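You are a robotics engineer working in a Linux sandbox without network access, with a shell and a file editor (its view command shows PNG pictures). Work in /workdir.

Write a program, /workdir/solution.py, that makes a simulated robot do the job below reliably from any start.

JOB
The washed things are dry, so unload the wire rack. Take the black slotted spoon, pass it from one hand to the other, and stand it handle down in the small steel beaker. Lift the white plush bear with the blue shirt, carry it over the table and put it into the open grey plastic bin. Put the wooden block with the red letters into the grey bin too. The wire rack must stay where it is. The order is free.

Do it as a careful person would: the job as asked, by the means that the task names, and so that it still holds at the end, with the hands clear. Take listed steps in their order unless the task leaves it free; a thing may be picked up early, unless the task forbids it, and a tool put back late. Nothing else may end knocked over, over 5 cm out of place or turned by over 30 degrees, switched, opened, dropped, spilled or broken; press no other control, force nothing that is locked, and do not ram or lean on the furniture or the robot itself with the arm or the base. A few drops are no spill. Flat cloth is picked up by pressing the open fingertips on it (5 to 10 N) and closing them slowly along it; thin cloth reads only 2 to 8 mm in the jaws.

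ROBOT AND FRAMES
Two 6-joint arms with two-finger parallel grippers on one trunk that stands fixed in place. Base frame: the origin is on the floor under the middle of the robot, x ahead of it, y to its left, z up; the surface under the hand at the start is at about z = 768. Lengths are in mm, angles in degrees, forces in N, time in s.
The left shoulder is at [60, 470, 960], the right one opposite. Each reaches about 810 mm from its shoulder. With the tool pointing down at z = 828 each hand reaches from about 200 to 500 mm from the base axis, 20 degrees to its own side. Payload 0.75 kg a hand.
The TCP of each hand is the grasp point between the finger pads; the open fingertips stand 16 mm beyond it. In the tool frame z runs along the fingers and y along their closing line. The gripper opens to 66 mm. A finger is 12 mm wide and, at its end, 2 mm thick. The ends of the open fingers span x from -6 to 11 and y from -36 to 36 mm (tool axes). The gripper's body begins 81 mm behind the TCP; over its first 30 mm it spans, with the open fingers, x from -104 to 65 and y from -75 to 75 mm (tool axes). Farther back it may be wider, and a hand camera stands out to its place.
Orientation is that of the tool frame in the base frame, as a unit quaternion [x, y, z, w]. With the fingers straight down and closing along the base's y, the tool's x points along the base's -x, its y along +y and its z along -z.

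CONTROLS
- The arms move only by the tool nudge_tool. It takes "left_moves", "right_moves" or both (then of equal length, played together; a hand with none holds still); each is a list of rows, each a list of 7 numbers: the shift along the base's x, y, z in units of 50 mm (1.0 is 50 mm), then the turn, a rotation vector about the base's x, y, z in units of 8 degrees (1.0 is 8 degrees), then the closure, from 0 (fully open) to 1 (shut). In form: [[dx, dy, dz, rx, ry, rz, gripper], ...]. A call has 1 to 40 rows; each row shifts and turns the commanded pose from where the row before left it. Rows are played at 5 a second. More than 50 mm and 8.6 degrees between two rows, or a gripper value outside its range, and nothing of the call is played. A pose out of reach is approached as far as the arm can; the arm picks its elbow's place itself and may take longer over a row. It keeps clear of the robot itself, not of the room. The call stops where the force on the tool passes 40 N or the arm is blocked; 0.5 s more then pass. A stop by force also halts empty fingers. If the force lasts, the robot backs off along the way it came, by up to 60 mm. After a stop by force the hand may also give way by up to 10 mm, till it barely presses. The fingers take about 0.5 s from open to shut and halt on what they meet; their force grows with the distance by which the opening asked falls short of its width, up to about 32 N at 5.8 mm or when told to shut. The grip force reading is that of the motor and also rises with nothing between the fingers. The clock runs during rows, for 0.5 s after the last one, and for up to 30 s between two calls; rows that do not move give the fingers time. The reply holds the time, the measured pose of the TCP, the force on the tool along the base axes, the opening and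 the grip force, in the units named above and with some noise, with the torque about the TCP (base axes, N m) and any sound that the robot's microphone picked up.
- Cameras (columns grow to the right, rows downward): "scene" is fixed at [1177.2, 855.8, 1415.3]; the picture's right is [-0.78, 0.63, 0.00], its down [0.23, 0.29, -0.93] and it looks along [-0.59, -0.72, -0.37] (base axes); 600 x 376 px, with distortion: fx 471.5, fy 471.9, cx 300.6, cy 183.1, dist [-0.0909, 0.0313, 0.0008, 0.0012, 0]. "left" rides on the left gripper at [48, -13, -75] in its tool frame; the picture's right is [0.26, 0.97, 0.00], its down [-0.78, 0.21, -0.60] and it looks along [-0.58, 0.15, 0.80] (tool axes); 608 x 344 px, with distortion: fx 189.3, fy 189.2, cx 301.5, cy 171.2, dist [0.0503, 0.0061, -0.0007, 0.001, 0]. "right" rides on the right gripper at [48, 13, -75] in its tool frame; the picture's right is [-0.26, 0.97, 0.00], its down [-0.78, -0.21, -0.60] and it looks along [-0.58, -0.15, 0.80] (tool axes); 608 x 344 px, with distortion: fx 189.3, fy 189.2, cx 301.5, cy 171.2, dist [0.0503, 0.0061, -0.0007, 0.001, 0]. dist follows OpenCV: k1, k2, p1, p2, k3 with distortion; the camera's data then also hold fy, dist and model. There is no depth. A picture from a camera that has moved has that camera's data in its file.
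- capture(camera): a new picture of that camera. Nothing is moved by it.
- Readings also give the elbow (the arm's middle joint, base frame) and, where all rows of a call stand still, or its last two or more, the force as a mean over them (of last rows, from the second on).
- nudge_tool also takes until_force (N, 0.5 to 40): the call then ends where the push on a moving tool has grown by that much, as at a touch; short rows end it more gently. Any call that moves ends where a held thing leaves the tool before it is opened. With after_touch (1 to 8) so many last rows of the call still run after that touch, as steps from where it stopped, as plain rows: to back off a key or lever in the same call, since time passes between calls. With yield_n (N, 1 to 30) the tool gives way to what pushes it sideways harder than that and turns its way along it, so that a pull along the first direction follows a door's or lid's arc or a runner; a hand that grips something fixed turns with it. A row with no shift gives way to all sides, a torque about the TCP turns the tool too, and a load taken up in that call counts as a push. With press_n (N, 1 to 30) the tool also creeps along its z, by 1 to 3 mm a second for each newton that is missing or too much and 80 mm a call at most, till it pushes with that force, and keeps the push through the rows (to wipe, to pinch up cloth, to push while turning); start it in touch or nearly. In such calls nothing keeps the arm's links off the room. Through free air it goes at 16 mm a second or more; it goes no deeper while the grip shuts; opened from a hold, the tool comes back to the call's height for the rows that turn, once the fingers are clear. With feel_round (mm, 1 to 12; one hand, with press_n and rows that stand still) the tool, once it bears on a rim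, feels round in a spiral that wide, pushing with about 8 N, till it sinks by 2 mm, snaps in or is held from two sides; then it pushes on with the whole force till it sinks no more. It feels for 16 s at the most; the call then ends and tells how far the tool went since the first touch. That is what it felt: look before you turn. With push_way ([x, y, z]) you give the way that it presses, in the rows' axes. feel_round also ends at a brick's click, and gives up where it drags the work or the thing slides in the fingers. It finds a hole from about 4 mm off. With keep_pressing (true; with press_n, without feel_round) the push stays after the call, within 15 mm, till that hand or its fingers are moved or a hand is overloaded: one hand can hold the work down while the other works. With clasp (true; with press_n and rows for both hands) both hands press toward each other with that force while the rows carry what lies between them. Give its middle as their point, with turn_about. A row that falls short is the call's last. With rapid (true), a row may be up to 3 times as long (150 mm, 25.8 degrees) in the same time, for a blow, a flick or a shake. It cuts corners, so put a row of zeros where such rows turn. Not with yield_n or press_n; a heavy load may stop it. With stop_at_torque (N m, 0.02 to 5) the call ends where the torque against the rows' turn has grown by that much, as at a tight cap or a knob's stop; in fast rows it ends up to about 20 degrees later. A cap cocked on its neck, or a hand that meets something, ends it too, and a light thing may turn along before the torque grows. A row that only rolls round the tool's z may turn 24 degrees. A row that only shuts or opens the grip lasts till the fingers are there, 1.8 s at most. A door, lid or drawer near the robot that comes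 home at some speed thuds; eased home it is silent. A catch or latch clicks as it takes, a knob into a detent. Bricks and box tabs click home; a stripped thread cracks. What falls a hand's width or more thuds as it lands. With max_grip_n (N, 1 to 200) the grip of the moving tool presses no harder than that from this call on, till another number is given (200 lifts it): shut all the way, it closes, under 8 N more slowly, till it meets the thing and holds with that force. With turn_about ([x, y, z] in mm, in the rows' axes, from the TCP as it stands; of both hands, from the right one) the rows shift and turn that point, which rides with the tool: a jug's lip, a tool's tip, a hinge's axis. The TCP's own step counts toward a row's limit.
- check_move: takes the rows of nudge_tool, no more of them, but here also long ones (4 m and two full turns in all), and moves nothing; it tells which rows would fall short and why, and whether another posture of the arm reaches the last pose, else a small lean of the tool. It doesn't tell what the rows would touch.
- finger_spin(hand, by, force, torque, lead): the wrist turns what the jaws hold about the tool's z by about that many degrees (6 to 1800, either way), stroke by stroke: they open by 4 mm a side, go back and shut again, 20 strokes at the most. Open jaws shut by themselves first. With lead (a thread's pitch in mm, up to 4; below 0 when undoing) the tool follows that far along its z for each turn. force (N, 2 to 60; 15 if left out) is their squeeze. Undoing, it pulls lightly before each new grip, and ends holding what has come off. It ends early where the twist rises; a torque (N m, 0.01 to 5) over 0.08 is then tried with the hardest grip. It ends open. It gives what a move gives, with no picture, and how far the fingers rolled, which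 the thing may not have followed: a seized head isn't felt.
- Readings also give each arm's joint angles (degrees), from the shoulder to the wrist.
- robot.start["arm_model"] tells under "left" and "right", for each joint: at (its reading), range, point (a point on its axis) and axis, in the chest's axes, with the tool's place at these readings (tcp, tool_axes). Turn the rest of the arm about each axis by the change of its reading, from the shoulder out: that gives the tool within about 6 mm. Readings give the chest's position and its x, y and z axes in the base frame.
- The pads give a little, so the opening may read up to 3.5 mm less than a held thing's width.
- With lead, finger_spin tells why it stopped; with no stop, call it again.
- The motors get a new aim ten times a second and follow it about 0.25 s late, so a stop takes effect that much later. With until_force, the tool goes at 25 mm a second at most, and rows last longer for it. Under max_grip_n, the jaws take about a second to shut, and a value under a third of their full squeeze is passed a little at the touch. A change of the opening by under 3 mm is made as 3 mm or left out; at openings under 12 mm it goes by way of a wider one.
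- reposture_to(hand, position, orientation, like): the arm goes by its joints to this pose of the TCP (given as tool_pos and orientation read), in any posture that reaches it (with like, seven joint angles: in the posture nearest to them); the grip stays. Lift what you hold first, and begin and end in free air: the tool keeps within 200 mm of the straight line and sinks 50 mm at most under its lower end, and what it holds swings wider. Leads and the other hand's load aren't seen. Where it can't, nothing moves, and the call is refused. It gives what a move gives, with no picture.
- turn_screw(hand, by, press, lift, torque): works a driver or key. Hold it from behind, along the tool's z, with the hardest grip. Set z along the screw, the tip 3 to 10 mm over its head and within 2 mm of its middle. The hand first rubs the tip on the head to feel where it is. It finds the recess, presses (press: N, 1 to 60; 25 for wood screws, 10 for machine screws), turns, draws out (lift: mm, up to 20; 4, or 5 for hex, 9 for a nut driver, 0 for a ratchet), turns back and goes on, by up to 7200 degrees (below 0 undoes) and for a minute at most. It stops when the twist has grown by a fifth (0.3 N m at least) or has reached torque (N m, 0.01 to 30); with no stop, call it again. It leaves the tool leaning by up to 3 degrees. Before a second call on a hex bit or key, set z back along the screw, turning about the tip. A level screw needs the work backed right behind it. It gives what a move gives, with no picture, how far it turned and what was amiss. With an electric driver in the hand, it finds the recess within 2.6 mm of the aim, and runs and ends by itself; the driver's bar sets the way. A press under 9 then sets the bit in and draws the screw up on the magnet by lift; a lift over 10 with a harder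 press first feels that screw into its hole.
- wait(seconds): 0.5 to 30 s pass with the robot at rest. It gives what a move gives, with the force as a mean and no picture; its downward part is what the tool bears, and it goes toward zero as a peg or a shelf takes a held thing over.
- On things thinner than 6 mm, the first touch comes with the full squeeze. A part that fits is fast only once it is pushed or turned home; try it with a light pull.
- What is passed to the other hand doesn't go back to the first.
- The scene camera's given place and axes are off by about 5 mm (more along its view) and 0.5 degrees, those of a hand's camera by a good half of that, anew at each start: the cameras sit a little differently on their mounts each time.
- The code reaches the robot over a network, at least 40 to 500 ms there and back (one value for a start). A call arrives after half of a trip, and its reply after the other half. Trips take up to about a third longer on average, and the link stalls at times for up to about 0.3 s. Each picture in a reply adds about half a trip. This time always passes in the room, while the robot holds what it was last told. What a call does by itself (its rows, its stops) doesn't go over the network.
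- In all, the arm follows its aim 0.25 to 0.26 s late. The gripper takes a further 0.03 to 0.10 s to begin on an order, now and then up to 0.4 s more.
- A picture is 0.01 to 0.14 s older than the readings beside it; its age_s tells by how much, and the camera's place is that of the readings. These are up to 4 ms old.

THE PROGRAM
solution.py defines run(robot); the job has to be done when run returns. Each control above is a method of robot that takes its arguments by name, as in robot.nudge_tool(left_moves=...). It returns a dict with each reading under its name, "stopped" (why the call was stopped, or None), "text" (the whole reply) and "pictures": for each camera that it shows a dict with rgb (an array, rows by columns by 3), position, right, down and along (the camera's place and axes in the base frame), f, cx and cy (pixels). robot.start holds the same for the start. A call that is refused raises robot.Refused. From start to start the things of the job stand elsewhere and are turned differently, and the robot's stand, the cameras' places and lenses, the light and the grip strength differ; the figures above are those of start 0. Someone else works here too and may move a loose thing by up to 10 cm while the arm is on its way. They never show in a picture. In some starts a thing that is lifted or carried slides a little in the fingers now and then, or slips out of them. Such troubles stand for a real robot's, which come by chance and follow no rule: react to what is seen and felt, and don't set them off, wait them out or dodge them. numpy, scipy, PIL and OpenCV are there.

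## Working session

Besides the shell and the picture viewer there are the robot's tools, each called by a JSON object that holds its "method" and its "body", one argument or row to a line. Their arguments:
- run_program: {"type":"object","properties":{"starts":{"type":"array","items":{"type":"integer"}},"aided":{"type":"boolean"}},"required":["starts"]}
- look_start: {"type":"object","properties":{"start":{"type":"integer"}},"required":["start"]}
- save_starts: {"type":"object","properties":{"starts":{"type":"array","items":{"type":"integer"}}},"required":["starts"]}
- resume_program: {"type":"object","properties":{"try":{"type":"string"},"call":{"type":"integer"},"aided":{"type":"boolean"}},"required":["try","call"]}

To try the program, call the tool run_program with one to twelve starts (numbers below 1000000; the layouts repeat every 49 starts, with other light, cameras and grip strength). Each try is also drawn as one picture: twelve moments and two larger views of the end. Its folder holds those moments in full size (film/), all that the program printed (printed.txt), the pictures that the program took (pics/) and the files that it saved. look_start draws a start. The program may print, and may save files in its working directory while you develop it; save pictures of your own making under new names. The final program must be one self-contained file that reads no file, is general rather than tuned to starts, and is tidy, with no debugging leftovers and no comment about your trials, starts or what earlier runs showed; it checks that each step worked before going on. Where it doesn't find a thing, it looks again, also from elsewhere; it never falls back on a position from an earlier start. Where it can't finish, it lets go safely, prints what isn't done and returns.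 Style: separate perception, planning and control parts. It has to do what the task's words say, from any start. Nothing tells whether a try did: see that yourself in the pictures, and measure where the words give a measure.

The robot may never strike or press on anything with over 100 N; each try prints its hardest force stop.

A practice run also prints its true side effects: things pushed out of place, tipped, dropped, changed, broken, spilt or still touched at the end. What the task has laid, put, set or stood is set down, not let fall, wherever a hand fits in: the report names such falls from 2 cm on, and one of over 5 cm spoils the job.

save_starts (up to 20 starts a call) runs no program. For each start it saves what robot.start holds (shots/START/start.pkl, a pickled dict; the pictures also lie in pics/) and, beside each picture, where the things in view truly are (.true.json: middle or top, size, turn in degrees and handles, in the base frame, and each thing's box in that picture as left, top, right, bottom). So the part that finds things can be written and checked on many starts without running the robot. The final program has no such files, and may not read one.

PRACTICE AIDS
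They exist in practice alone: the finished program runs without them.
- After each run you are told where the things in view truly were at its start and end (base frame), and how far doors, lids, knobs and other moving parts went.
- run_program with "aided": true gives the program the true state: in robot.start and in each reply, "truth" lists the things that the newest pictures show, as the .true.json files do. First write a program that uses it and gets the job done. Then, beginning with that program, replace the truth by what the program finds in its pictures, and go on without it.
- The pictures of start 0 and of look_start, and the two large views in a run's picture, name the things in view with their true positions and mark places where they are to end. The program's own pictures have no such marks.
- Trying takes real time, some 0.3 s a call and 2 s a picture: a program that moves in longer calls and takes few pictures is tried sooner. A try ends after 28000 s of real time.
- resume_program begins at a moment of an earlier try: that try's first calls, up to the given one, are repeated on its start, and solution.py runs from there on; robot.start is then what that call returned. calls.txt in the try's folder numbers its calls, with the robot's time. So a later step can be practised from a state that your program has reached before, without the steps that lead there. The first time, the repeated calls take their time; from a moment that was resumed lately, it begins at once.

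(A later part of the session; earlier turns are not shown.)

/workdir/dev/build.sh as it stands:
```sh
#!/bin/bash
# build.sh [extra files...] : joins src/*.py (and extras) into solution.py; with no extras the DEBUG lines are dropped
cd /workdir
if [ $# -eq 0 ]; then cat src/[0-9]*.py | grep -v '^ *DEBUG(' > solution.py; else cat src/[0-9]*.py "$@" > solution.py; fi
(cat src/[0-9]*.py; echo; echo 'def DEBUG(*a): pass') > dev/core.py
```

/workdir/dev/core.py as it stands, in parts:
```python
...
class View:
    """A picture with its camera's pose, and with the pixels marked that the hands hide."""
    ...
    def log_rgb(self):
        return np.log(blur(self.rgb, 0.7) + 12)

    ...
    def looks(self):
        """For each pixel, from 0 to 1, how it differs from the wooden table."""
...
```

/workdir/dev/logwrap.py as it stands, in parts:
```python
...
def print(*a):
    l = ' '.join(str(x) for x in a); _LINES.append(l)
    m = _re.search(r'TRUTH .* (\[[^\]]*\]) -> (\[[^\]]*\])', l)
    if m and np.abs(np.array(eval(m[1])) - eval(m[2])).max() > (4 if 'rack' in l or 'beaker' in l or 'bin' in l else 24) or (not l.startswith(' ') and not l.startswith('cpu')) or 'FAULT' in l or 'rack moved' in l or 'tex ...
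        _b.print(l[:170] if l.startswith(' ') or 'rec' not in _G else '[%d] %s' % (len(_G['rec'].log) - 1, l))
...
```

{"method": "run_program", "body": {
  "starts": [2001,2002,2003,2004,2005,2006,2007,2008,2009,2010,2011,2012]
}}

```text
start 2001: the program ran to its end; ended at 223 s after 120 calls; force stops 0; side effects: none; picture: runs/035_start2001/film.png
truly, at the start (base frame, mm): slotted spoon middle [291.0, -96.0, 779.0], turned -84.0 degrees; steel beaker top [376.0, 136.0, 771.0], turned 30.0 degrees; plush toy middle [476.0, -174.0, 802.0]; grey toy bin top [404.0, -533.0, 772.0], turned 62.0 degrees; letter block middle [482.0, -35.0, 785.0], turned -90.0 degrees; steel beaker middle [376.0, 136.0, 818.0], turned 30.0 degrees; wire rack middle [422.0, -115.0, 823.0], turned -91.0 degrees
truly, at the end (base frame, mm): slotted spoon middle [360.0, 151.0, 868.0], turned 45.0 degrees; steel beaker top [376.0, 136.0, 771.0], turned 30.0 degrees; plush toy middle [401.0, -516.0, 802.0]; letter block middle [377.0, -618.0, 789.0], turned 148.0 degrees; steel beaker middle [376.0, 136.0, 818.0], turned 30.0 degrees; wire rack middle [422.0, -115.0, 823.0], turned -91.0 degrees
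truly, parts that move: latch of network plug A turns from 0 (shut) to 4 (open) degrees: -0 at the start, -0 to -0 on the way, -0 at the end
All done.

start 2002: the program ran to its end; ended at 237 s after 119 calls; force stops 0; side effects: none; picture: runs/035_start2002/film.png
truly, at the start (base frame, mm): slotted spoon middle [291.0, -46.0, 779.0], turned -84.0 degrees; steel beaker top [420.0, 232.0, 771.0], turned -178.0 degrees; plush toy middle [476.0, -124.0, 802.0]; grey toy bin top [426.0, -421.0, 772.0], turned -123.0 degrees; letter block middle [482.0, 15.0, 785.0], turned -90.0 degrees; wire rack middle [422.0, -65.0, 823.0], turned -91.0 degrees; steel beaker middle [420.0, 232.0, 818.0], turned -178.0 degrees; grey toy bin middle [426.0, -421.0, 805.0], turned -123.0 degrees
truly, at the end (base frame, mm): slotted spoon middle [400.0, 238.0, 869.0], turned 103.0 degrees; steel beaker top [420.0, 232.0, 771.0], turned -178.0 degrees; plush toy middle [438.0, -411.0, 801.0]; steel beaker middle [420.0, 232.0, 818.0], turned -178.0 degrees; wire rack middle [422.0, -65.0, 823.0], turned -91.0 degrees; latch of network plug A middle [760.0, 342.0, 782.0], turned to -0.0 degrees (shut 0.0, open 4.0); network plug A middle [761.0, 343.0, 774.0], turned 110.0 degrees
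truly, parts that move: latch of network plug A turns from 0 (shut) to 4 (open) degrees: -0 at the start, -0 to -0 on the way, -0 at the end
All done.

start 2003: the program ran to its end; ended at 230 s after 113 calls; force stops 0; side effects: none; picture: runs/035_start2003/film.png
truly, at the start (base frame, mm): slotted spoon middle [291.0, -46.0, 779.0], turned -84.0 degrees; steel beaker top [408.0, 160.0, 771.0], turned 35.0 degrees; plush toy middle [476.0, -124.0, 802.0]; grey toy bin top [348.0, -440.0, 772.0], turned -65.0 degrees; letter block middle [482.0, 15.0, 785.0], turned -90.0 degrees; steel beaker middle [408.0, 160.0, 818.0], turned 35.0 degrees; wire rack middle [422.0, -65.0, 823.0], turned -91.0 degrees; grey toy bin middle [348.0, -440.0, 805.0], turned -65.0 degrees
truly, at the end (base frame, mm): slotted spoon middle [387.0, 166.0, 868.0], turned 74.0 degrees; steel beaker top [408.0, 160.0, 771.0], turned 35.0 degrees; plush toy middle [345.0, -454.0, 802.0]; steel beaker middle [408.0, 160.0, 818.0], turned 35.0 degrees; wire rack middle [422.0, -65.0, 823.0], turned -91.0 degrees
truly, parts that move: latch of network plug A turns from 0 (shut) to 4 (open) degrees: -0 at the start, -0 to -0 on the way, -0 at the end
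All done.

start 2004: the program ran to its end; ended at 233 s after 118 calls; force stops 0; side effects: none; picture: runs/035_start2004/film.png
truly, at the start (base frame, mm): slotted spoon middle [291.0, -46.0, 779.0], turned -84.0 degrees; steel beaker top [474.0, 195.0, 771.0], turned 29.0 degrees; plush toy middle [476.0, -124.0, 802.0]; grey toy bin top [381.0, -392.0, 772.0], turned 6.0 degrees; letter block middle [482.0, 15.0, 785.0], turned -90.0 degrees; steel beaker middle [474.0, 195.0, 818.0], turned 29.0 degrees; wire rack middle [422.0, -65.0, 823.0], turned -91.0 degrees; grey toy bin middle [381.0, -392.0, 805.0], turned 6.0 degrees
truly, at the end (base frame, mm): slotted spoon middle [455.0, 202.0, 870.0], turned 122.0 degrees; steel beaker top [474.0, 195.0, 771.0], turned 29.0 degrees; plush toy middle [390.0, -376.0, 801.0]; grey toy bin top [381.0, -392.0, 772.0], turned 6.0 degrees; letter block middle [299.0, -421.0, 789.0], turned 91.0 degrees; steel beaker middle [474.0, 195.0, 818.0], turned 29.0 degrees; wire rack middle [422.0, -65.0, 823.0], turned -91.0 degrees; network plug A middle [761.0, 343.0, 774.0], turned 110.0 degrees
truly, parts that move: latch of network plug A turns from 0 (shut) to 4 (open) degrees: -0 at the start, -0 to -0 on the way, -0 at the end
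All done.

start 2005: the program ran to its end; ended at 489 s after 248 calls; force stops 0; side effects: block red was dropped, not set down; letter block was let fall 10 cm into its place; picture: runs/035_start2005/film.png
truly, at the start (base frame, mm): slotted spoon middle [291.0, -46.0, 779.0], turned -84.0 degrees; steel beaker top [455.0, 230.0, 771.0], turned -105.0 degrees; plush toy middle [476.0, -124.0, 802.0]; letter block middle [482.0, 15.0, 785.0], turned -90.0 degrees; wire rack middle [422.0, -65.0, 823.0], turned -91.0 degrees; steel beaker middle [455.0, 230.0, 818.0], turned -105.0 degrees; grey toy bin middle [492.0, -429.0, 805.0], turned 122.0 degrees
truly, at the end (base frame, mm): slotted spoon middle [434.0, 234.0, 869.0], turned 59.0 degrees; steel beaker top [455.0, 230.0, 771.0], turned -105.0 degrees; plush toy middle [490.0, -448.0, 801.0]; letter block middle [469.0, -141.0, 785.0], turned 113.0 degrees; steel beaker middle [455.0, 230.0, 818.0], turned -105.0 degrees; wire rack middle [422.0, -65.0, 823.0], turned -91.0 degrees; latch of network plug A middle [759.0, 343.0, 782.0], turned to -0.0 degrees (shut 0.0, open 4.0); network plug A middle [761.0, 343.0, 774.0], turned 110.0 degrees
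truly, parts that move: latch of network plug A turns from 0 (shut) to 4 (open) degrees: -0 at the start, -0 to -0 on the way, -0 at the end
Trouble: the block has slipped out of the right hand
Trouble: the block is not to be seen
Trouble: the block is not to be seen
Trouble: the block is not to be seen
Trouble: the block is not to be seen
Not done: block into the bin

start 2006: the program ran to its end; ended at 205 s after 110 calls; force stops 0; side effects: none; picture: runs/035_start2006/film.png
truly, at the start (base frame, mm): slotted spoon middle [291.0, -146.0, 779.0], turned -84.0 degrees; steel beaker top [454.0, 160.0, 771.0], turned 107.0 degrees; plush toy middle [476.0, -224.0, 802.0]; grey toy bin top [387.0, -609.0, 772.0], turned -78.0 degrees; letter block middle [482.0, -85.0, 785.0], turned -90.0 degrees; steel beaker middle [454.0, 160.0, 818.0], turned 107.0 degrees; wire rack middle [422.0, -165.0, 823.0], turned -91.0 degrees; grey toy bin middle [387.0, -609.0, 805.0], turned -78.0 degrees
truly, at the end (base frame, mm): slotted spoon middle [434.0, 166.0, 869.0], turned 59.0 degrees; steel beaker top [454.0, 160.0, 771.0], turned 107.0 degrees; plush toy middle [378.0, -622.0, 801.0]; letter block middle [350.0, -538.0, 789.0], turned -165.0 degrees; steel beaker middle [454.0, 160.0, 818.0], turned 107.0 degrees; wire rack middle [422.0, -165.0, 823.0], turned -91.0 degrees; network plug A middle [761.0, 243.0, 774.0], turned 110.0 degrees
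truly, parts that move: latch of network plug A turns from 0 (shut) to 4 (open) degrees: -0 at the start, -0 to -0 on the way, -0 at the end
All done.

start 2007: the program ran to its end; ended at 230 s after 113 calls; force stops 0; side effects: none; picture: runs/035_start2007/film.png
truly, at the start (base frame, mm): slotted spoon middle [341.0, -146.0, 779.0], turned -84.0 degrees; steel beaker top [541.0, 129.0, 771.0], turned -90.0 degrees; plush toy middle [526.0, -224.0, 802.0]; grey toy bin top [411.0, -485.0, 772.0], turned -88.0 degrees; letter block middle [532.0, -85.0, 785.0], turned -90.0 degrees; grey toy bin middle [411.0, -485.0, 805.0], turned -88.0 degrees; wire rack middle [472.0, -165.0, 823.0], turned -91.0 degrees; steel beaker middle [541.0, 129.0, 818.0], turned -90.0 degrees
truly, at the end (base frame, mm): slotted spoon middle [527.0, 140.0, 870.0], turned 179.0 degrees; steel beaker top [541.0, 129.0, 771.0], turned -90.0 degrees; plush toy middle [420.0, -471.0, 802.0]; letter block middle [376.0, -563.0, 789.0], turned -175.0 degrees; steel beaker middle [541.0, 129.0, 818.0], turned -90.0 degrees; wire rack middle [472.0, -165.0, 823.0], turned -91.0 degrees; network plug A middle [811.0, 243.0, 774.0], turned 110.0 degrees
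truly, parts that move: latch of network plug A turns from 0 (shut) to 4 (open) degrees: -0 at the start, -0 to -0 on the way, -0 at the end
All done.

start 2008: the program ran to its end; ended at 209 s after 111 calls; force stops 0; side effects: none; picture: runs/035_start2008/film.png
truly, at the start (base frame, mm): slotted spoon middle [291.0, -46.0, 779.0], turned -84.0 degrees; steel beaker top [417.0, 188.0, 771.0], turned -19.0 degrees; plush toy middle [476.0, -124.0, 802.0]; grey toy bin top [409.0, -443.0, 772.0], turned 108.0 degrees; letter block middle [482.0, 15.0, 785.0], turned -90.0 degrees; steel beaker middle [417.0, 188.0, 818.0], turned -19.0 degrees; wire rack middle [422.0, -65.0, 823.0], turned -91.0 degrees; grey toy bin middle [409.0, -443.0, 805.0], turned 108.0 degrees
truly, at the end (base frame, mm): slotted spoon middle [397.0, 196.0, 869.0], turned 64.0 degrees; steel beaker top [417.0, 188.0, 771.0], turned -19.0 degrees; plush toy middle [385.0, -440.0, 802.0]; letter block middle [396.0, -532.0, 789.0], turned -163.0 degrees; steel beaker middle [417.0, 188.0, 818.0], turned -19.0 degrees; wire rack middle [422.0, -65.0, 823.0], turned -91.0 degrees
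truly, parts that move: latch of network plug A turns from 0 (shut) to 4 (open) degrees: -0 at the start, -0 to -0 on the way, -0 at the end
All done.

start 2009: the program ran to its end; ended at 209 s after 126 calls; force stops 0; side effects: none; picture: runs/035_start2009/film.png
truly, at the start (base frame, mm): slotted spoon middle [341.0, -96.0, 779.0], turned -84.0 degrees; steel beaker top [426.0, 205.0, 771.0], turned 82.0 degrees; plush toy middle [526.0, -174.0, 802.0]; grey toy bin top [567.0, -461.0, 772.0], turned -147.0 degrees; letter block middle [532.0, -35.0, 785.0], turned -90.0 degrees; wire rack middle [472.0, -115.0, 823.0], turned -91.0 degrees; grey toy bin middle [567.0, -461.0, 805.0], turned -147.0 degrees; steel beaker middle [426.0, 205.0, 818.0], turned 82.0 degrees
truly, at the end (base frame, mm): slotted spoon middle [423.0, 187.0, 870.0], turned -105.0 degrees; steel beaker top [426.0, 205.0, 771.0], turned 81.0 degrees; plush toy middle [567.0, -443.0, 801.0]; steel beaker middle [426.0, 205.0, 818.0], turned 81.0 degrees; wire rack middle [472.0, -115.0, 823.0], turned -91.0 degrees
truly, parts that move: latch of network plug A turns from 0 (shut) to 4 (open) degrees: -0 at the start, -0 to -0 on the way, -0 at the end
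All done.

start 2010: the program ran to its end; ended at 237 s after 112 calls; force stops 0; side effects: none; picture: runs/035_start2010/film.png
truly, at the start (base frame, mm): slotted spoon middle [291.0, -96.0, 779.0], turned -84.0 degrees; steel beaker top [497.0, 245.0, 771.0], turned -177.0 degrees; plush toy middle [476.0, -174.0, 802.0]; grey toy bin top [426.0, -551.0, 772.0], turned 142.0 degrees; letter block middle [482.0, -35.0, 785.0], turned -90.0 degrees; wire rack middle [422.0, -115.0, 823.0], turned -91.0 degrees; steel beaker middle [497.0, 245.0, 818.0], turned -177.0 degrees; grey toy bin middle [426.0, -551.0, 805.0], turned 142.0 degrees
truly, at the end (base frame, mm): slotted spoon middle [475.0, 241.0, 873.0], turned 112.0 degrees; steel beaker top [497.0, 245.0, 771.0], turned -177.0 degrees; plush toy middle [432.0, -566.0, 801.0]; steel beaker middle [497.0, 245.0, 818.0], turned -177.0 degrees; wire rack middle [422.0, -115.0, 823.0], turned -91.0 degrees; latch of network plug A middle [759.0, 293.0, 782.0], turned to -0.0 degrees (shut 0.0, open 4.0); network plug A middle [761.0, 293.0, 774.0], turned 110.0 degrees
truly, parts that move: latch of network plug A turns from 0 (shut) to 4 (open) degrees: -0 at the start, -0 to -0 on the way, -0 at the end
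All done.

start 2011: the program ran to its end; ended at 247 s after 115 calls; force stops 0; side effects: none; picture: runs/035_start2011/film.png
truly, at the start (base frame, mm): slotted spoon middle [291.0, -96.0, 779.0], turned -84.0 degrees; steel beaker top [394.0, 123.0, 771.0], turned 20.0 degrees; plush toy middle [476.0, -174.0, 802.0]; grey toy bin top [337.0, -565.0, 772.0], turned 101.0 degrees; letter block middle [482.0, -35.0, 785.0], turned -90.0 degrees; steel beaker middle [394.0, 123.0, 818.0], turned 20.0 degrees; wire rack middle [422.0, -115.0, 823.0], turned -91.0 degrees
truly, at the end (base frame, mm): slotted spoon middle [374.0, 130.0, 868.0], turned 60.0 degrees; steel beaker top [394.0, 123.0, 771.0], turned 20.0 degrees; plush toy middle [351.0, -576.0, 802.0]; letter block middle [301.0, -489.0, 789.0], turned -170.0 degrees; steel beaker middle [394.0, 123.0, 818.0], turned 20.0 degrees; wire rack middle [422.0, -115.0, 823.0], turned -91.0 degrees
truly, parts that move: latch of network plug A turns from 0 (shut) to 4 (open) degrees: -0 at the start, -0 to -0 on the way, -0 at the end
All done.

start 2012: the program ran to its end; ended at 235 s after 118 calls; force stops 0; side effects: none; picture: runs/035_start2012/film.png
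truly, at the start (base frame, mm): slotted spoon middle [291.0, -96.0, 779.0], turned -84.0 degrees; steel beaker top [407.0, 124.0, 771.0], turned -42.0 degrees; plush toy middle [476.0, -174.0, 802.0]; grey toy bin top [526.0, -456.0, 772.0], turned -115.0 degrees; letter block middle [482.0, -35.0, 785.0], turned -90.0 degrees; steel beaker middle [407.0, 124.0, 818.0], turned -42.0 degrees; wire rack middle [422.0, -115.0, 823.0], turned -91.0 degrees
truly, at the end (base frame, mm): slotted spoon middle [388.0, 132.0, 869.0], turned 38.0 degrees; steel beaker top [407.0, 124.0, 771.0], turned -42.0 degrees; plush toy middle [519.0, -441.0, 802.0]; letter block middle [467.0, -527.0, 789.0], turned 153.0 degrees; steel beaker middle [407.0, 124.0, 818.0], turned -42.0 degrees; wire rack middle [422.0, -115.0, 823.0], turned -91.0 degrees
truly, parts that move: latch of network plug A turns from 0 (shut) to 4 (open) degrees: -0 at the start, -0 to -0 on the way, -0 at the end
All done.
```

```bash
cd /workdir && ls runs/035_start2005/pics | grep png | tr '\n' ' '; sed -n 48,75p runs/035_start2005/calls.txt; python - <<'E'
import cv2,glob,numpy as np
fs=sorted(glob.glob('/workdir/runs/035_start2005/pics/*.png'))
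k=[i for i,f in enumerate(fs) if 'right' in f][8:20]
ims=[]
for i in k:
    im=cv2.imread(fs[i])[:344,:600].copy(); cv2.putText(im,fs[i].split('/')[-1],(3,338),0,.5,(0,255,255)); ims.append(im)
cv2.imwrite('/workdir/view/a.png',np.vstack([np.hstack(ims[i:i+3]) for i in range(0,12,3)]))
E
```

```text
000_left.png 000_right.png 000_scene.png 001_scene.png 002_scene.png 003_right.png 004_left.png 007_left.png 009_right.png 012_right.png 015_right.png 016_scene.png 019_right.png 021_left.png 025_right.png 029_right.png 032_right.png 045_left.png 047_scene.png 048_right.png 049_left.png 058_right.png 062_right.png 065_right.png 068_right.png 076_right.png 079_right.png 081_right.png 084_right.png 086_right.png 089_right.png 091_right.png 092_scene.png 094_right.png 095_scene.png 097_right.png 098_scene.png 100_right.png 101_scene.png 103_right.png 104_scene.png 106_right.png 107_scene.png 109_right.png 110_scene.png 112_right.png 113_scene.png 115_right.png 118_right.png 120_right.png 122_right.png 125_right.png 127_right.png 129_right.png 130_scene.png 132_right.png 133_scene.png 135_right.png 136_scene.png 138_right.png 139_scene.png 141_right.png 142_scene.png 144_right.png 145_scene.png 147_right.png 148_scene.png 150_right.png 151_scene.png 153_right.png 155_right.png 158_right.png 160_right.png 162_right.png 164_right.png 167_right.png 168_scene.png 170_right.png 171_scene.png 173_right.png 174_scene.png 176_right.png 177_scene.png 179_right.png 180_scene.png 182_right.png 183_scene.png 185_right.png 186_scene.png 188_right.png 189_scene.png 191_right.png 193_right.png 195_right.png 198_right.png 200_right.png 202_right.png 204_right.png 205_scene.png 207_right.png 208_scene.png 210_right.png 211_scene.png 213_right.png 214_scene.png 216_right.png 217_scene.png 219_right.png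 220_scene.png 222_right.png 223_scene.png 225_right.png 226_scene.png 228_right.png 231_right.png 235_right.png 244_right.png 245_left.png 253_right.png 254_left.png 256_right.png 258_right.png 259_left.png 263_right.png 264_left.png 270_right.png 274_scene.png 275_right.png 276_left.png 48 102.4 s capture
49 108.7 s nudge_tool
50 109.0 s capture
51 111.1 s nudge_tool
52 112.5 s nudge_tool
53 112.8 s capture
54 116.4 s nudge_tool
55 118.0 s nudge_tool
56 123.2 s nudge_tool
57 125.4 s nudge_tool
58 127.3 s nudge_tool
59 127.6 s capture
60 132.6 s nudge_tool
61 132.9 s capture
62 137.8 s nudge_tool
63 138.1 s capture
64 142.6 s nudge_tool
65 142.9 s capture
66 147.8 s nudge_tool
67 148.0 s capture
68 152.3 s nudge_tool
69 152.5 s capture
70 155.8 s nudge_tool
71 156.1 s capture
72 156.8 s capture
73 160.0 s nudge_tool
74 160.3 s capture
75 161.0 s capture
```

View /workdir/view/a.png

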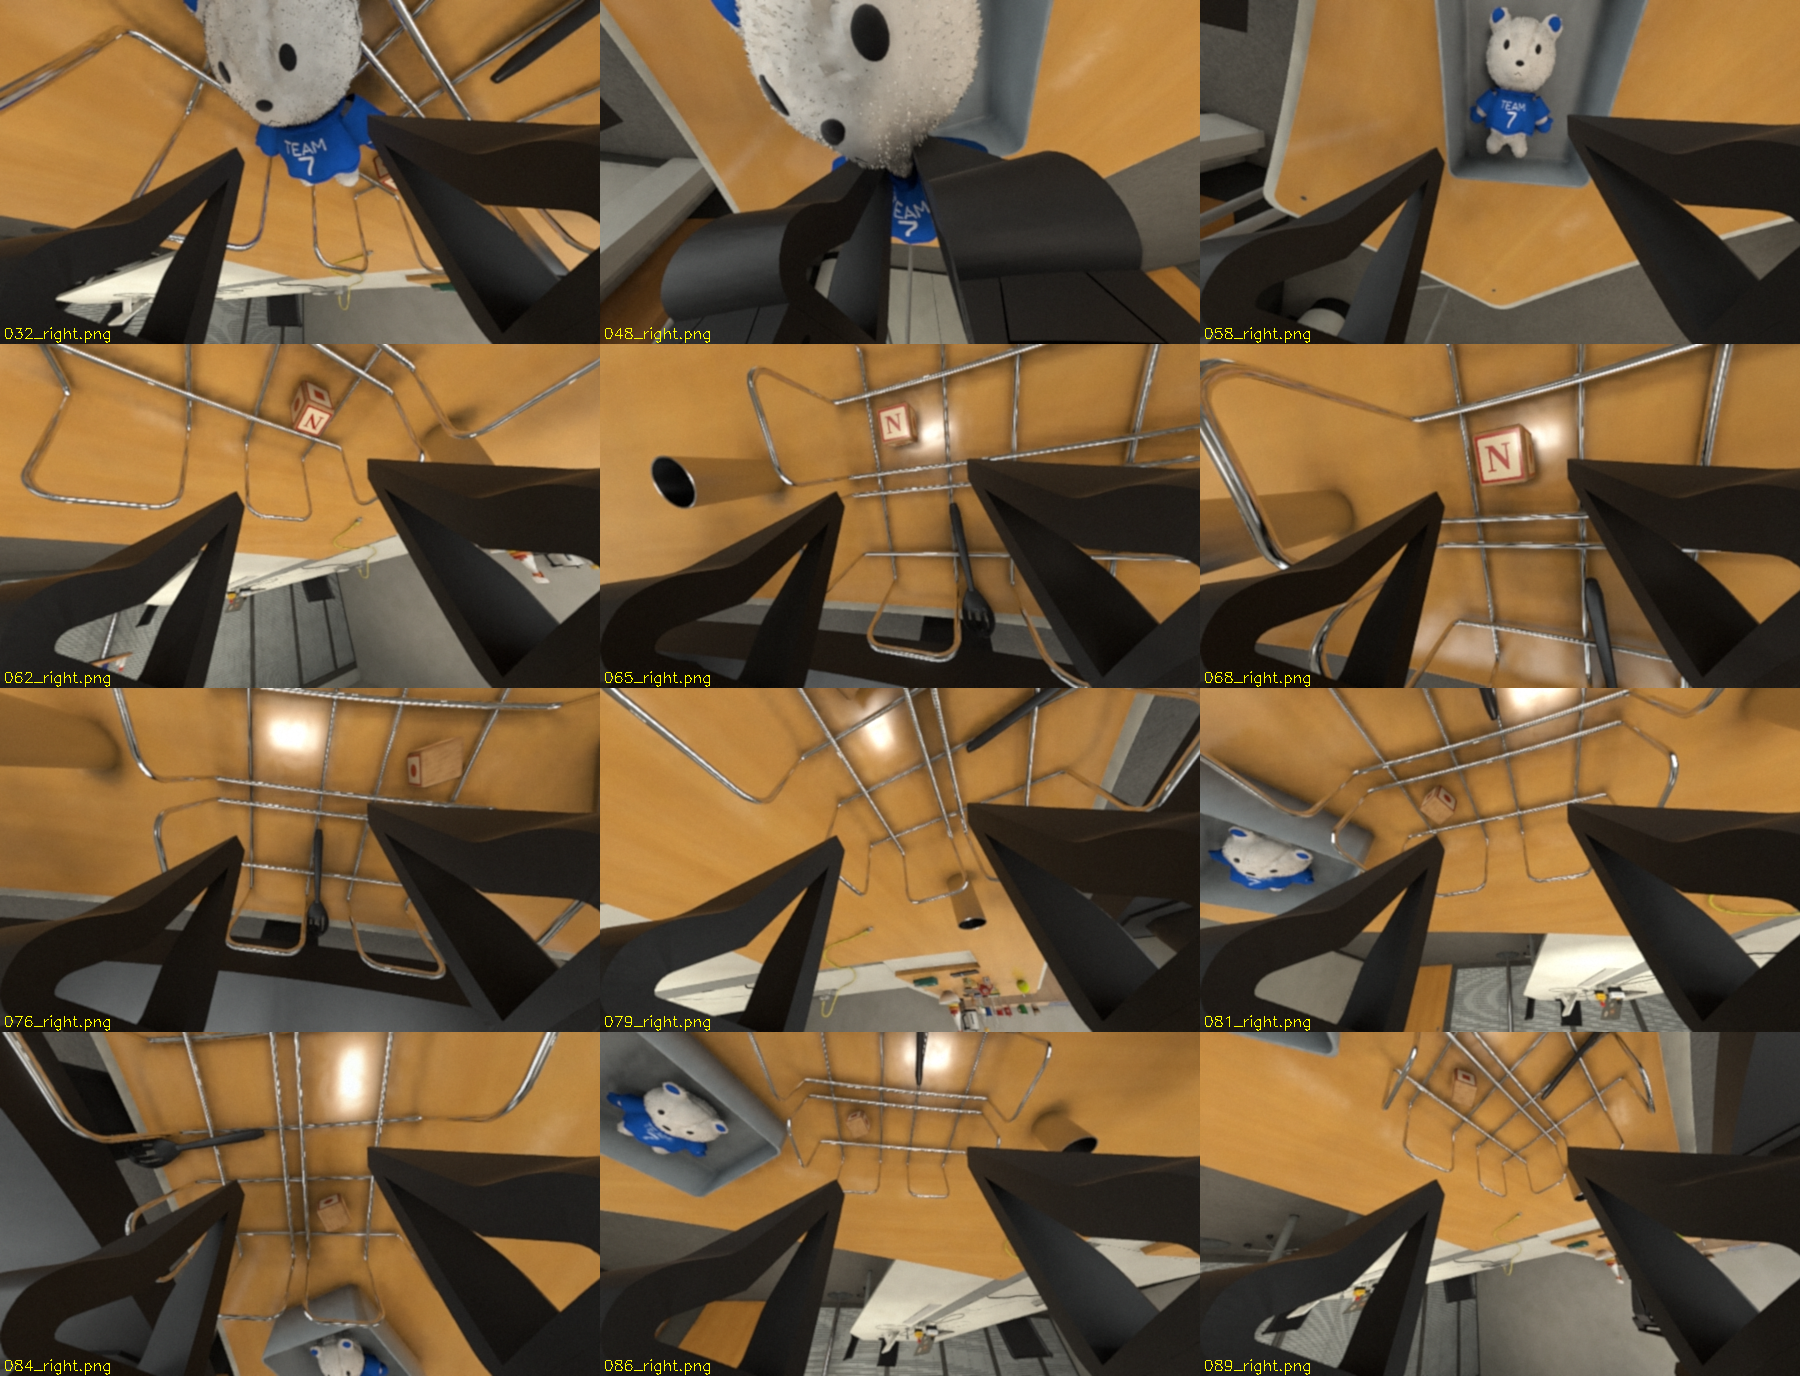

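```bash
cd /workdir && python - <<'E'
import sys; sys.path.insert(0,'dev')
import cv2,glob,numpy as np,json
from core import *
def load(f):
    d=json.load(open(f[:-4]+'.json')); d['rgb']=cv2.imread(f)[...,::-1].copy(); return d
fs=sorted(glob.glob('/workdir/runs/035_start2005/pics/*_right.png'))
print(json.load(open(fs[0][:-4]+'.json')))
rows=[]
for n,(u,v) in ((76,(435,75)),(81,(240,115)),(84,(333,180)),(86,(257,88)),(89,(265,52)),(68,(305,110))):
    d=load('/workdir/runs/035_start2005/pics/%03d_right.png'%n)
    im=d['rgb']; 
    V=View.__new__(View); V.rgb=im; V.clear=np.ones(im.shape[:2],np.float32)
    c=lambda a: cv2.resize(a[max(v-40,0):max(v-40,0)+80,u-40:u+40],None,fx=3.5,fy=3.5,interpolation=cv2.INTER_CUBIC)
    g=lambda a: cv2.cvtColor(np.uint8(np.clip(a,0,1)*255),cv2.COLOR_GRAY2BGR)
    r,gr,b=np.moveaxis(V.log_rgb,-1,0)
    rows.append(np.vstack([c(im[...,::-1]),c(g(V.looks['pink'])),c(g(V.looks['red'])),c(g((r-gr-0.6*(gr-b))*2+0.5))]))
    print(n,im[v,u],im[v,u-38],V.log_rgb[v,u],V.log_rgb[v,u-38])
cv2.imwrite('view/a.png',np.hstack(rows))
E
```

```text
{'position': [269.9, -147.1, 1165.8], 'right': [0.2544, 0.9671, -0.0095], 'down': [0.7794, -0.1992, 0.594], 'along': [0.5724, -0.1586, -0.8044], 'f': 189.3, 'cx': 301.5, 'cy': 171.2, 'fy': 189.2, 'dist': [0.0503, 0.0061, -0.0007, 0.001, 0], 'model': 'radial', 'age_s': 0.029}
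76 [168 123  76] [146 101  44] [5.186247  4.902406  4.4633474] [5.0645547 4.7201076 4.0338774]
81 [174 129  82] [171 122  59] [5.21147   4.93055   4.5180244] [5.2109613 4.895227  4.2688107]
84 [144 105  64] [88 61 29] [5.051255 4.765007 4.330124] [4.600651  4.283676  3.7152033]
86 [166 124  78] [170 119  57] [5.171642  4.897143  4.4827957] [5.199879  4.8710527 4.231357 ]
89 [167 125  84] [104  75  42] [5.171738  4.903923  4.5374184] [4.76472  4.479173 4.011031]
68 [209 165 139] [127 117 103] [5.3873496 5.1657267 5.0015326] [4.928202  4.835367  4.7075763]
```

View /workdir/view/a.png

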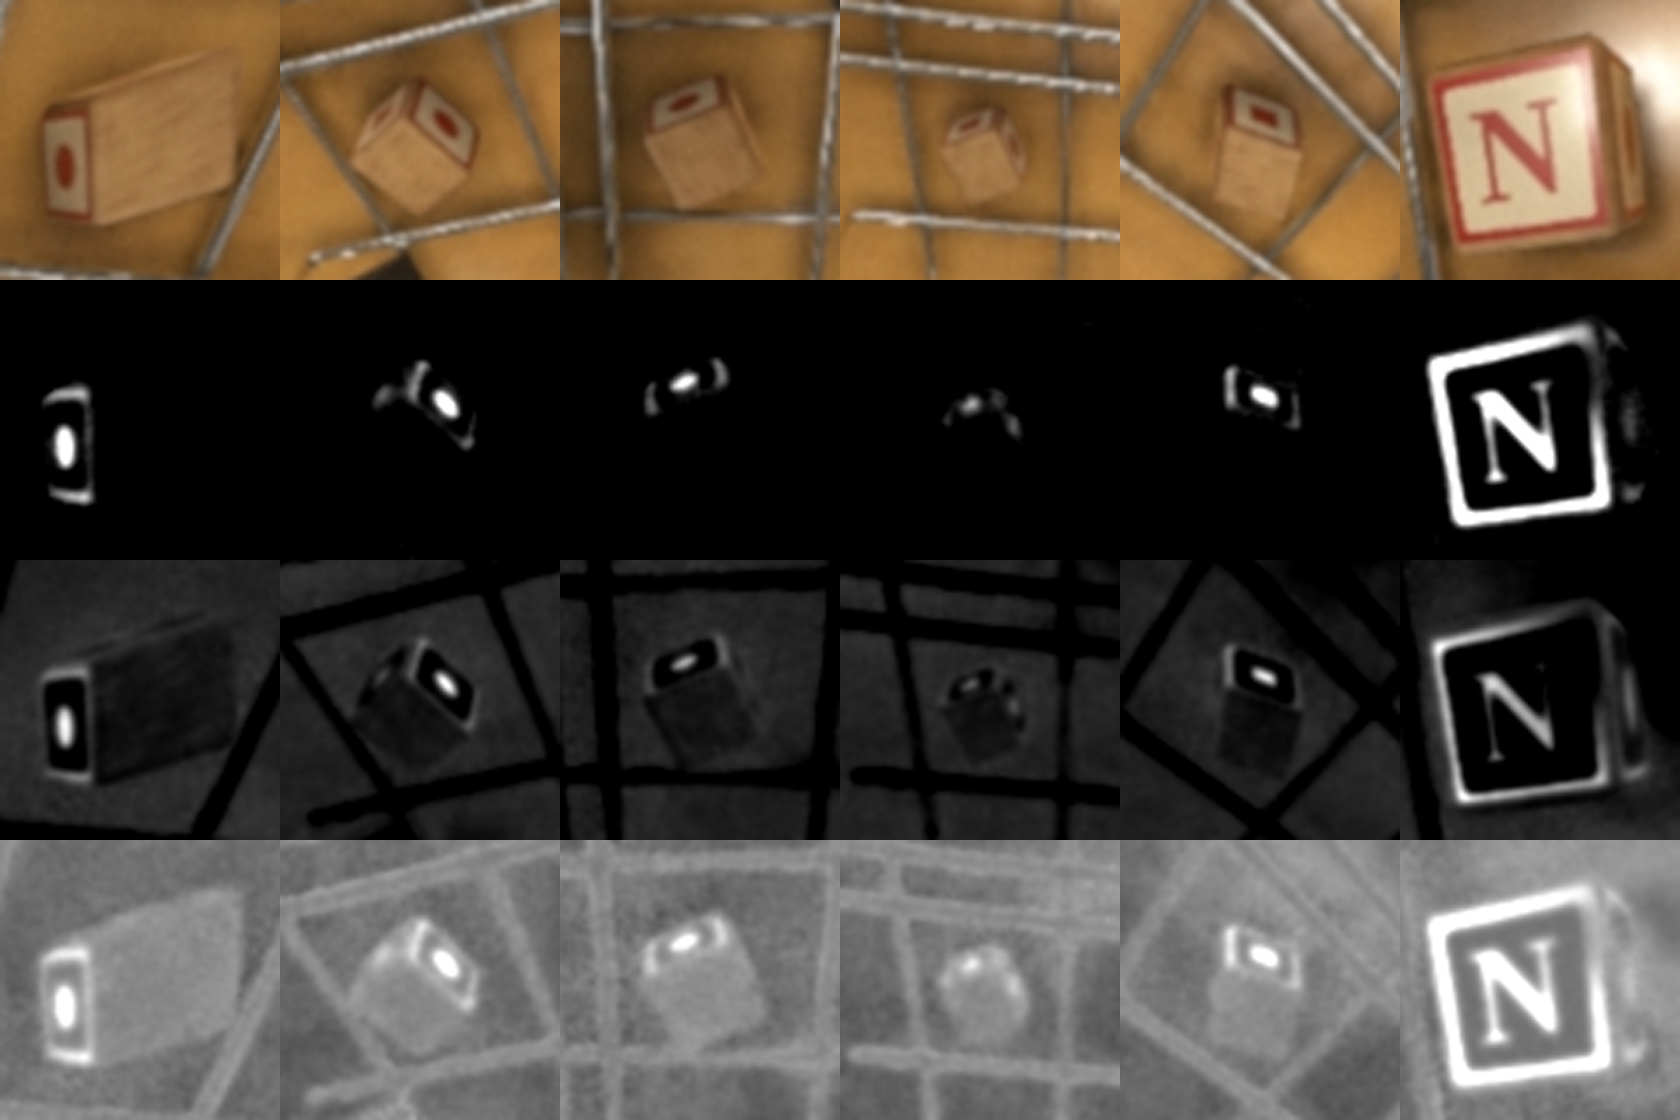

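```bash
cd /workdir && dev/build.sh dev/logwrap.py; cat dev/t_find.py; cat dev/t_far.py
```

```text
import sys; sys.path.insert(0,'/workdir/dev')
from ds import *
def true_pose(th,T,W):
    n={'beaker':'steel beaker','bin':'grey toy bin','block':'letter block','spoon':'slotted spoon','bear':'plush toy'}[th.name]
    if n not in T: return None
    t=T[n]; c=np.array(t['centre'])
    if th is BEAR:
        k=np.array(t['corners']); ax=unit(flat(k[:2].mean(0)-k[2:].mean(0))); return W@Pose(c+ax*5,turn([0,0,yaw_of(ax)]))
    if th is SPOON: return W@Pose(c+4*heading(t['yaw']+90),turn([0,0,t['yaw']-90]))
    if th is not BLOCK: c[2]=TABLE+th.rest
    return W@Pose(c,turn([0,0,t['yaw']]))
def draw(im,v,th,pose,col=(0,255,0)):
    eye=pose.local(v.pose.p)[None,None]
    for look,i,o,w in th.probes(eye,np.full((1,1,1),1.5)):
        if np.max(w)<=0: continue
        for u in v.project(pose.apply(((i+o)/2 if th is not BLOCK else i).reshape(-1,3))): cv2.circle(im,(int(u[0]*16),int(u[1]*16)),10,col,-1,16,4)
def err(th,f,t):
    dy=yaw_of(f.R[:,0])-yaw_of(t.R[:,0]); dy=(dy+th.period/2)%th.period-th.period/2 if th.period else 0
    return np.r_[f.p-t.p,dy]
if __name__=='__main__':
    S=set0(); th={t.name:t for t in (BEAKER,BIN,BLOCK,BEAR,SPOON)}[sys.argv[1]]; sides=sys.argv[2]; rad=float(sys.argv[3]); rng=np.random.default_rng(1); ims=[]; E=[]; t0=time.time()
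    for v in S:
        if v.side[0] not in sides: continue
        t=true_pose(th,v.T,v.W)
        if t is None: continue
        shown=Search(th,[(v,t)]).contrast(np.zeros((1,6)),1.5)[1][0][0]
        f=find(th,[v],t.p+rng.uniform(-.5,.5,3)*rad,rad); e=err(th,f.pose,t); ok=norm(e[:2])<25 and abs(e[3])<20
        E.append([shown,f.sure,ok,f.contrast,*e])
        if (f.sure and not ok) or (shown>.6 and not f.sure):
            print(v.name,'%.2f %.2f %.2f'%(shown,f.shown,f.contrast),f.sure,e)
            im=cv2.cvtColor(v.rgb,4).copy(); draw(im,v,th,f.pose); draw(im,v,th,t,(255,0,255)); cv2.putText(im,v.name,(3,338),0,.5,(0,255,255)); ims.append(im)
    E=np.array(E); g=(E[:,1]>0)&(E[:,2]>0); np.set_printoptions(precision=2)
    print(th.name,len(E),'visible',(E[:,0]>.6).sum(),'good',g.sum(),'false',((E[:,1]>0)&(E[:,2]==0)).sum(),'contrast',np.percentile(E[g,3],[5,50,95]),'wrong',np.percentile(E[E[:,2]==0,3],[50,90,100]) if (E[:,2]==0).any() else '','err',E[g,4:].mean(0),E[g,4:].std(0),'time %.2f'%((time.time()-t0)/len(E)))
    if ims: montage(ims[:9],3,'/workdir/view/a.png')
# wide search for a thing in the first views of runs
import sys; sys.path.insert(0,'/workdir/dev')
from show import *
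import core, pickle, os
def gather(th):
    out=[]
    for run in sorted(glob.glob('/workdir/runs/0*')):
        run=run.split('/')[-1]
        if int(run[:3])<14: continue
        try: log,V=load(run); E=events(run)
        except Exception as e: continue
        es=[e for e in E if e['thing']==th.name and e['what']=='hint' and e['true'] is not None]
        if not es: continue
        e=es[0]; vs=[v for v in V if v.n<=e['n']][-5:]
        rack=pickle.load(open('/workdir/runs/'+run+'/log.pkl','rb'))[1][e['view']]['rack']
        out.append((run,vs,Pose(*e['true']),Pose(*rack)))
    return out
if __name__=='__main__':
    th=TH[sys.argv[1]]; C=gather(th); ok=0
    for run,vs,t,rack in C:
        f=find(th,vs,rack.p,220); e=err(th,f.pose,t); good=norm(e[:2])<15; ok+=good
        if not good or f.contrast<0.3: print(run,'c %.2f'%f.contrast,e)
    print(ok,len(C))
```

{"method": "run_program", "body": {
  "starts": [2005],
  "aided": true
}}

```text
start 2005: the program ran to its end; ended at 261 s after 124 calls; force stops 0; side effects: none; picture: runs/036_start2005/film.png
truly, at the start (base frame, mm): slotted spoon middle [291.0, -46.0, 779.0], turned -84.0 degrees; steel beaker top [455.0, 230.0, 771.0], turned -105.0 degrees; plush toy middle [476.0, -124.0, 802.0]; letter block middle [482.0, 15.0, 785.0], turned -90.0 degrees; wire rack middle [422.0, -65.0, 823.0], turned -91.0 degrees; steel beaker middle [455.0, 230.0, 818.0], turned -105.0 degrees; grey toy bin middle [492.0, -429.0, 805.0], turned 122.0 degrees
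truly, at the end (base frame, mm): slotted spoon middle [436.0, 240.0, 868.0], turned 58.0 degrees; steel beaker top [455.0, 230.0, 771.0], turned -105.0 degrees; plush toy middle [499.0, -441.0, 802.0]; letter block middle [429.0, -364.0, 789.0], turned 33.0 degrees; steel beaker middle [455.0, 230.0, 818.0], turned -105.0 degrees; wire rack middle [422.0, -65.0, 823.0], turned -91.0 degrees; latch of network plug A middle [759.0, 343.0, 782.0], turned to -0.0 degrees (shut 0.0, open 4.0); network plug A middle [761.0, 343.0, 774.0], turned 110.0 degrees
truly, parts that move: latch of network plug A turns from 0 (shut) to 4 (open) degrees: -0 at the start, -0 to -0 on the way, -0 at the end
[124] All done.
```

```bash
cd /workdir && ls runs | tail -3 && grep -c DEBUG solution.py; cat dev/ds.py; sed -n 50,62p runs/035_start2005/calls.txt; cat /tmp/res.py 2>/dev/null | head -20
```

```text
035_start2011
035_start2012
036_start2005
24
import sys; sys.path.insert(0,'/workdir/dev')
from lg import *
def set0():
    out=[]
    for o in pickle.load(open('/workdir/dev/set0.pkl','rb')):
        v=View(o['pic'],Pose(*o['pose'])); v.side=o['side']; v.s=o['s']; v.rack=Pose(*o['rack']); v.W=Pose(*o['W']); v.T=o['T']; v.name='%d%s'%(v.s,v.side[0])
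        v.clear=np.unpackbits(o['clear'])[:v.clear.size].reshape(v.clear.shape).astype(np.float32)
        out.append(v)
    return out
50 109.0 s capture
51 111.1 s nudge_tool
52 112.5 s nudge_tool
53 112.8 s capture
54 116.4 s nudge_tool
55 118.0 s nudge_tool
56 123.2 s nudge_tool
57 125.4 s nudge_tool
58 127.3 s nudge_tool
59 127.6 s capture
60 132.6 s nudge_tool
61 132.9 s capture
62 137.8 s nudge_tool
RESUME = ('009_start2', 118, lambda job: print(job.attempt(job.move_spoon)))
```

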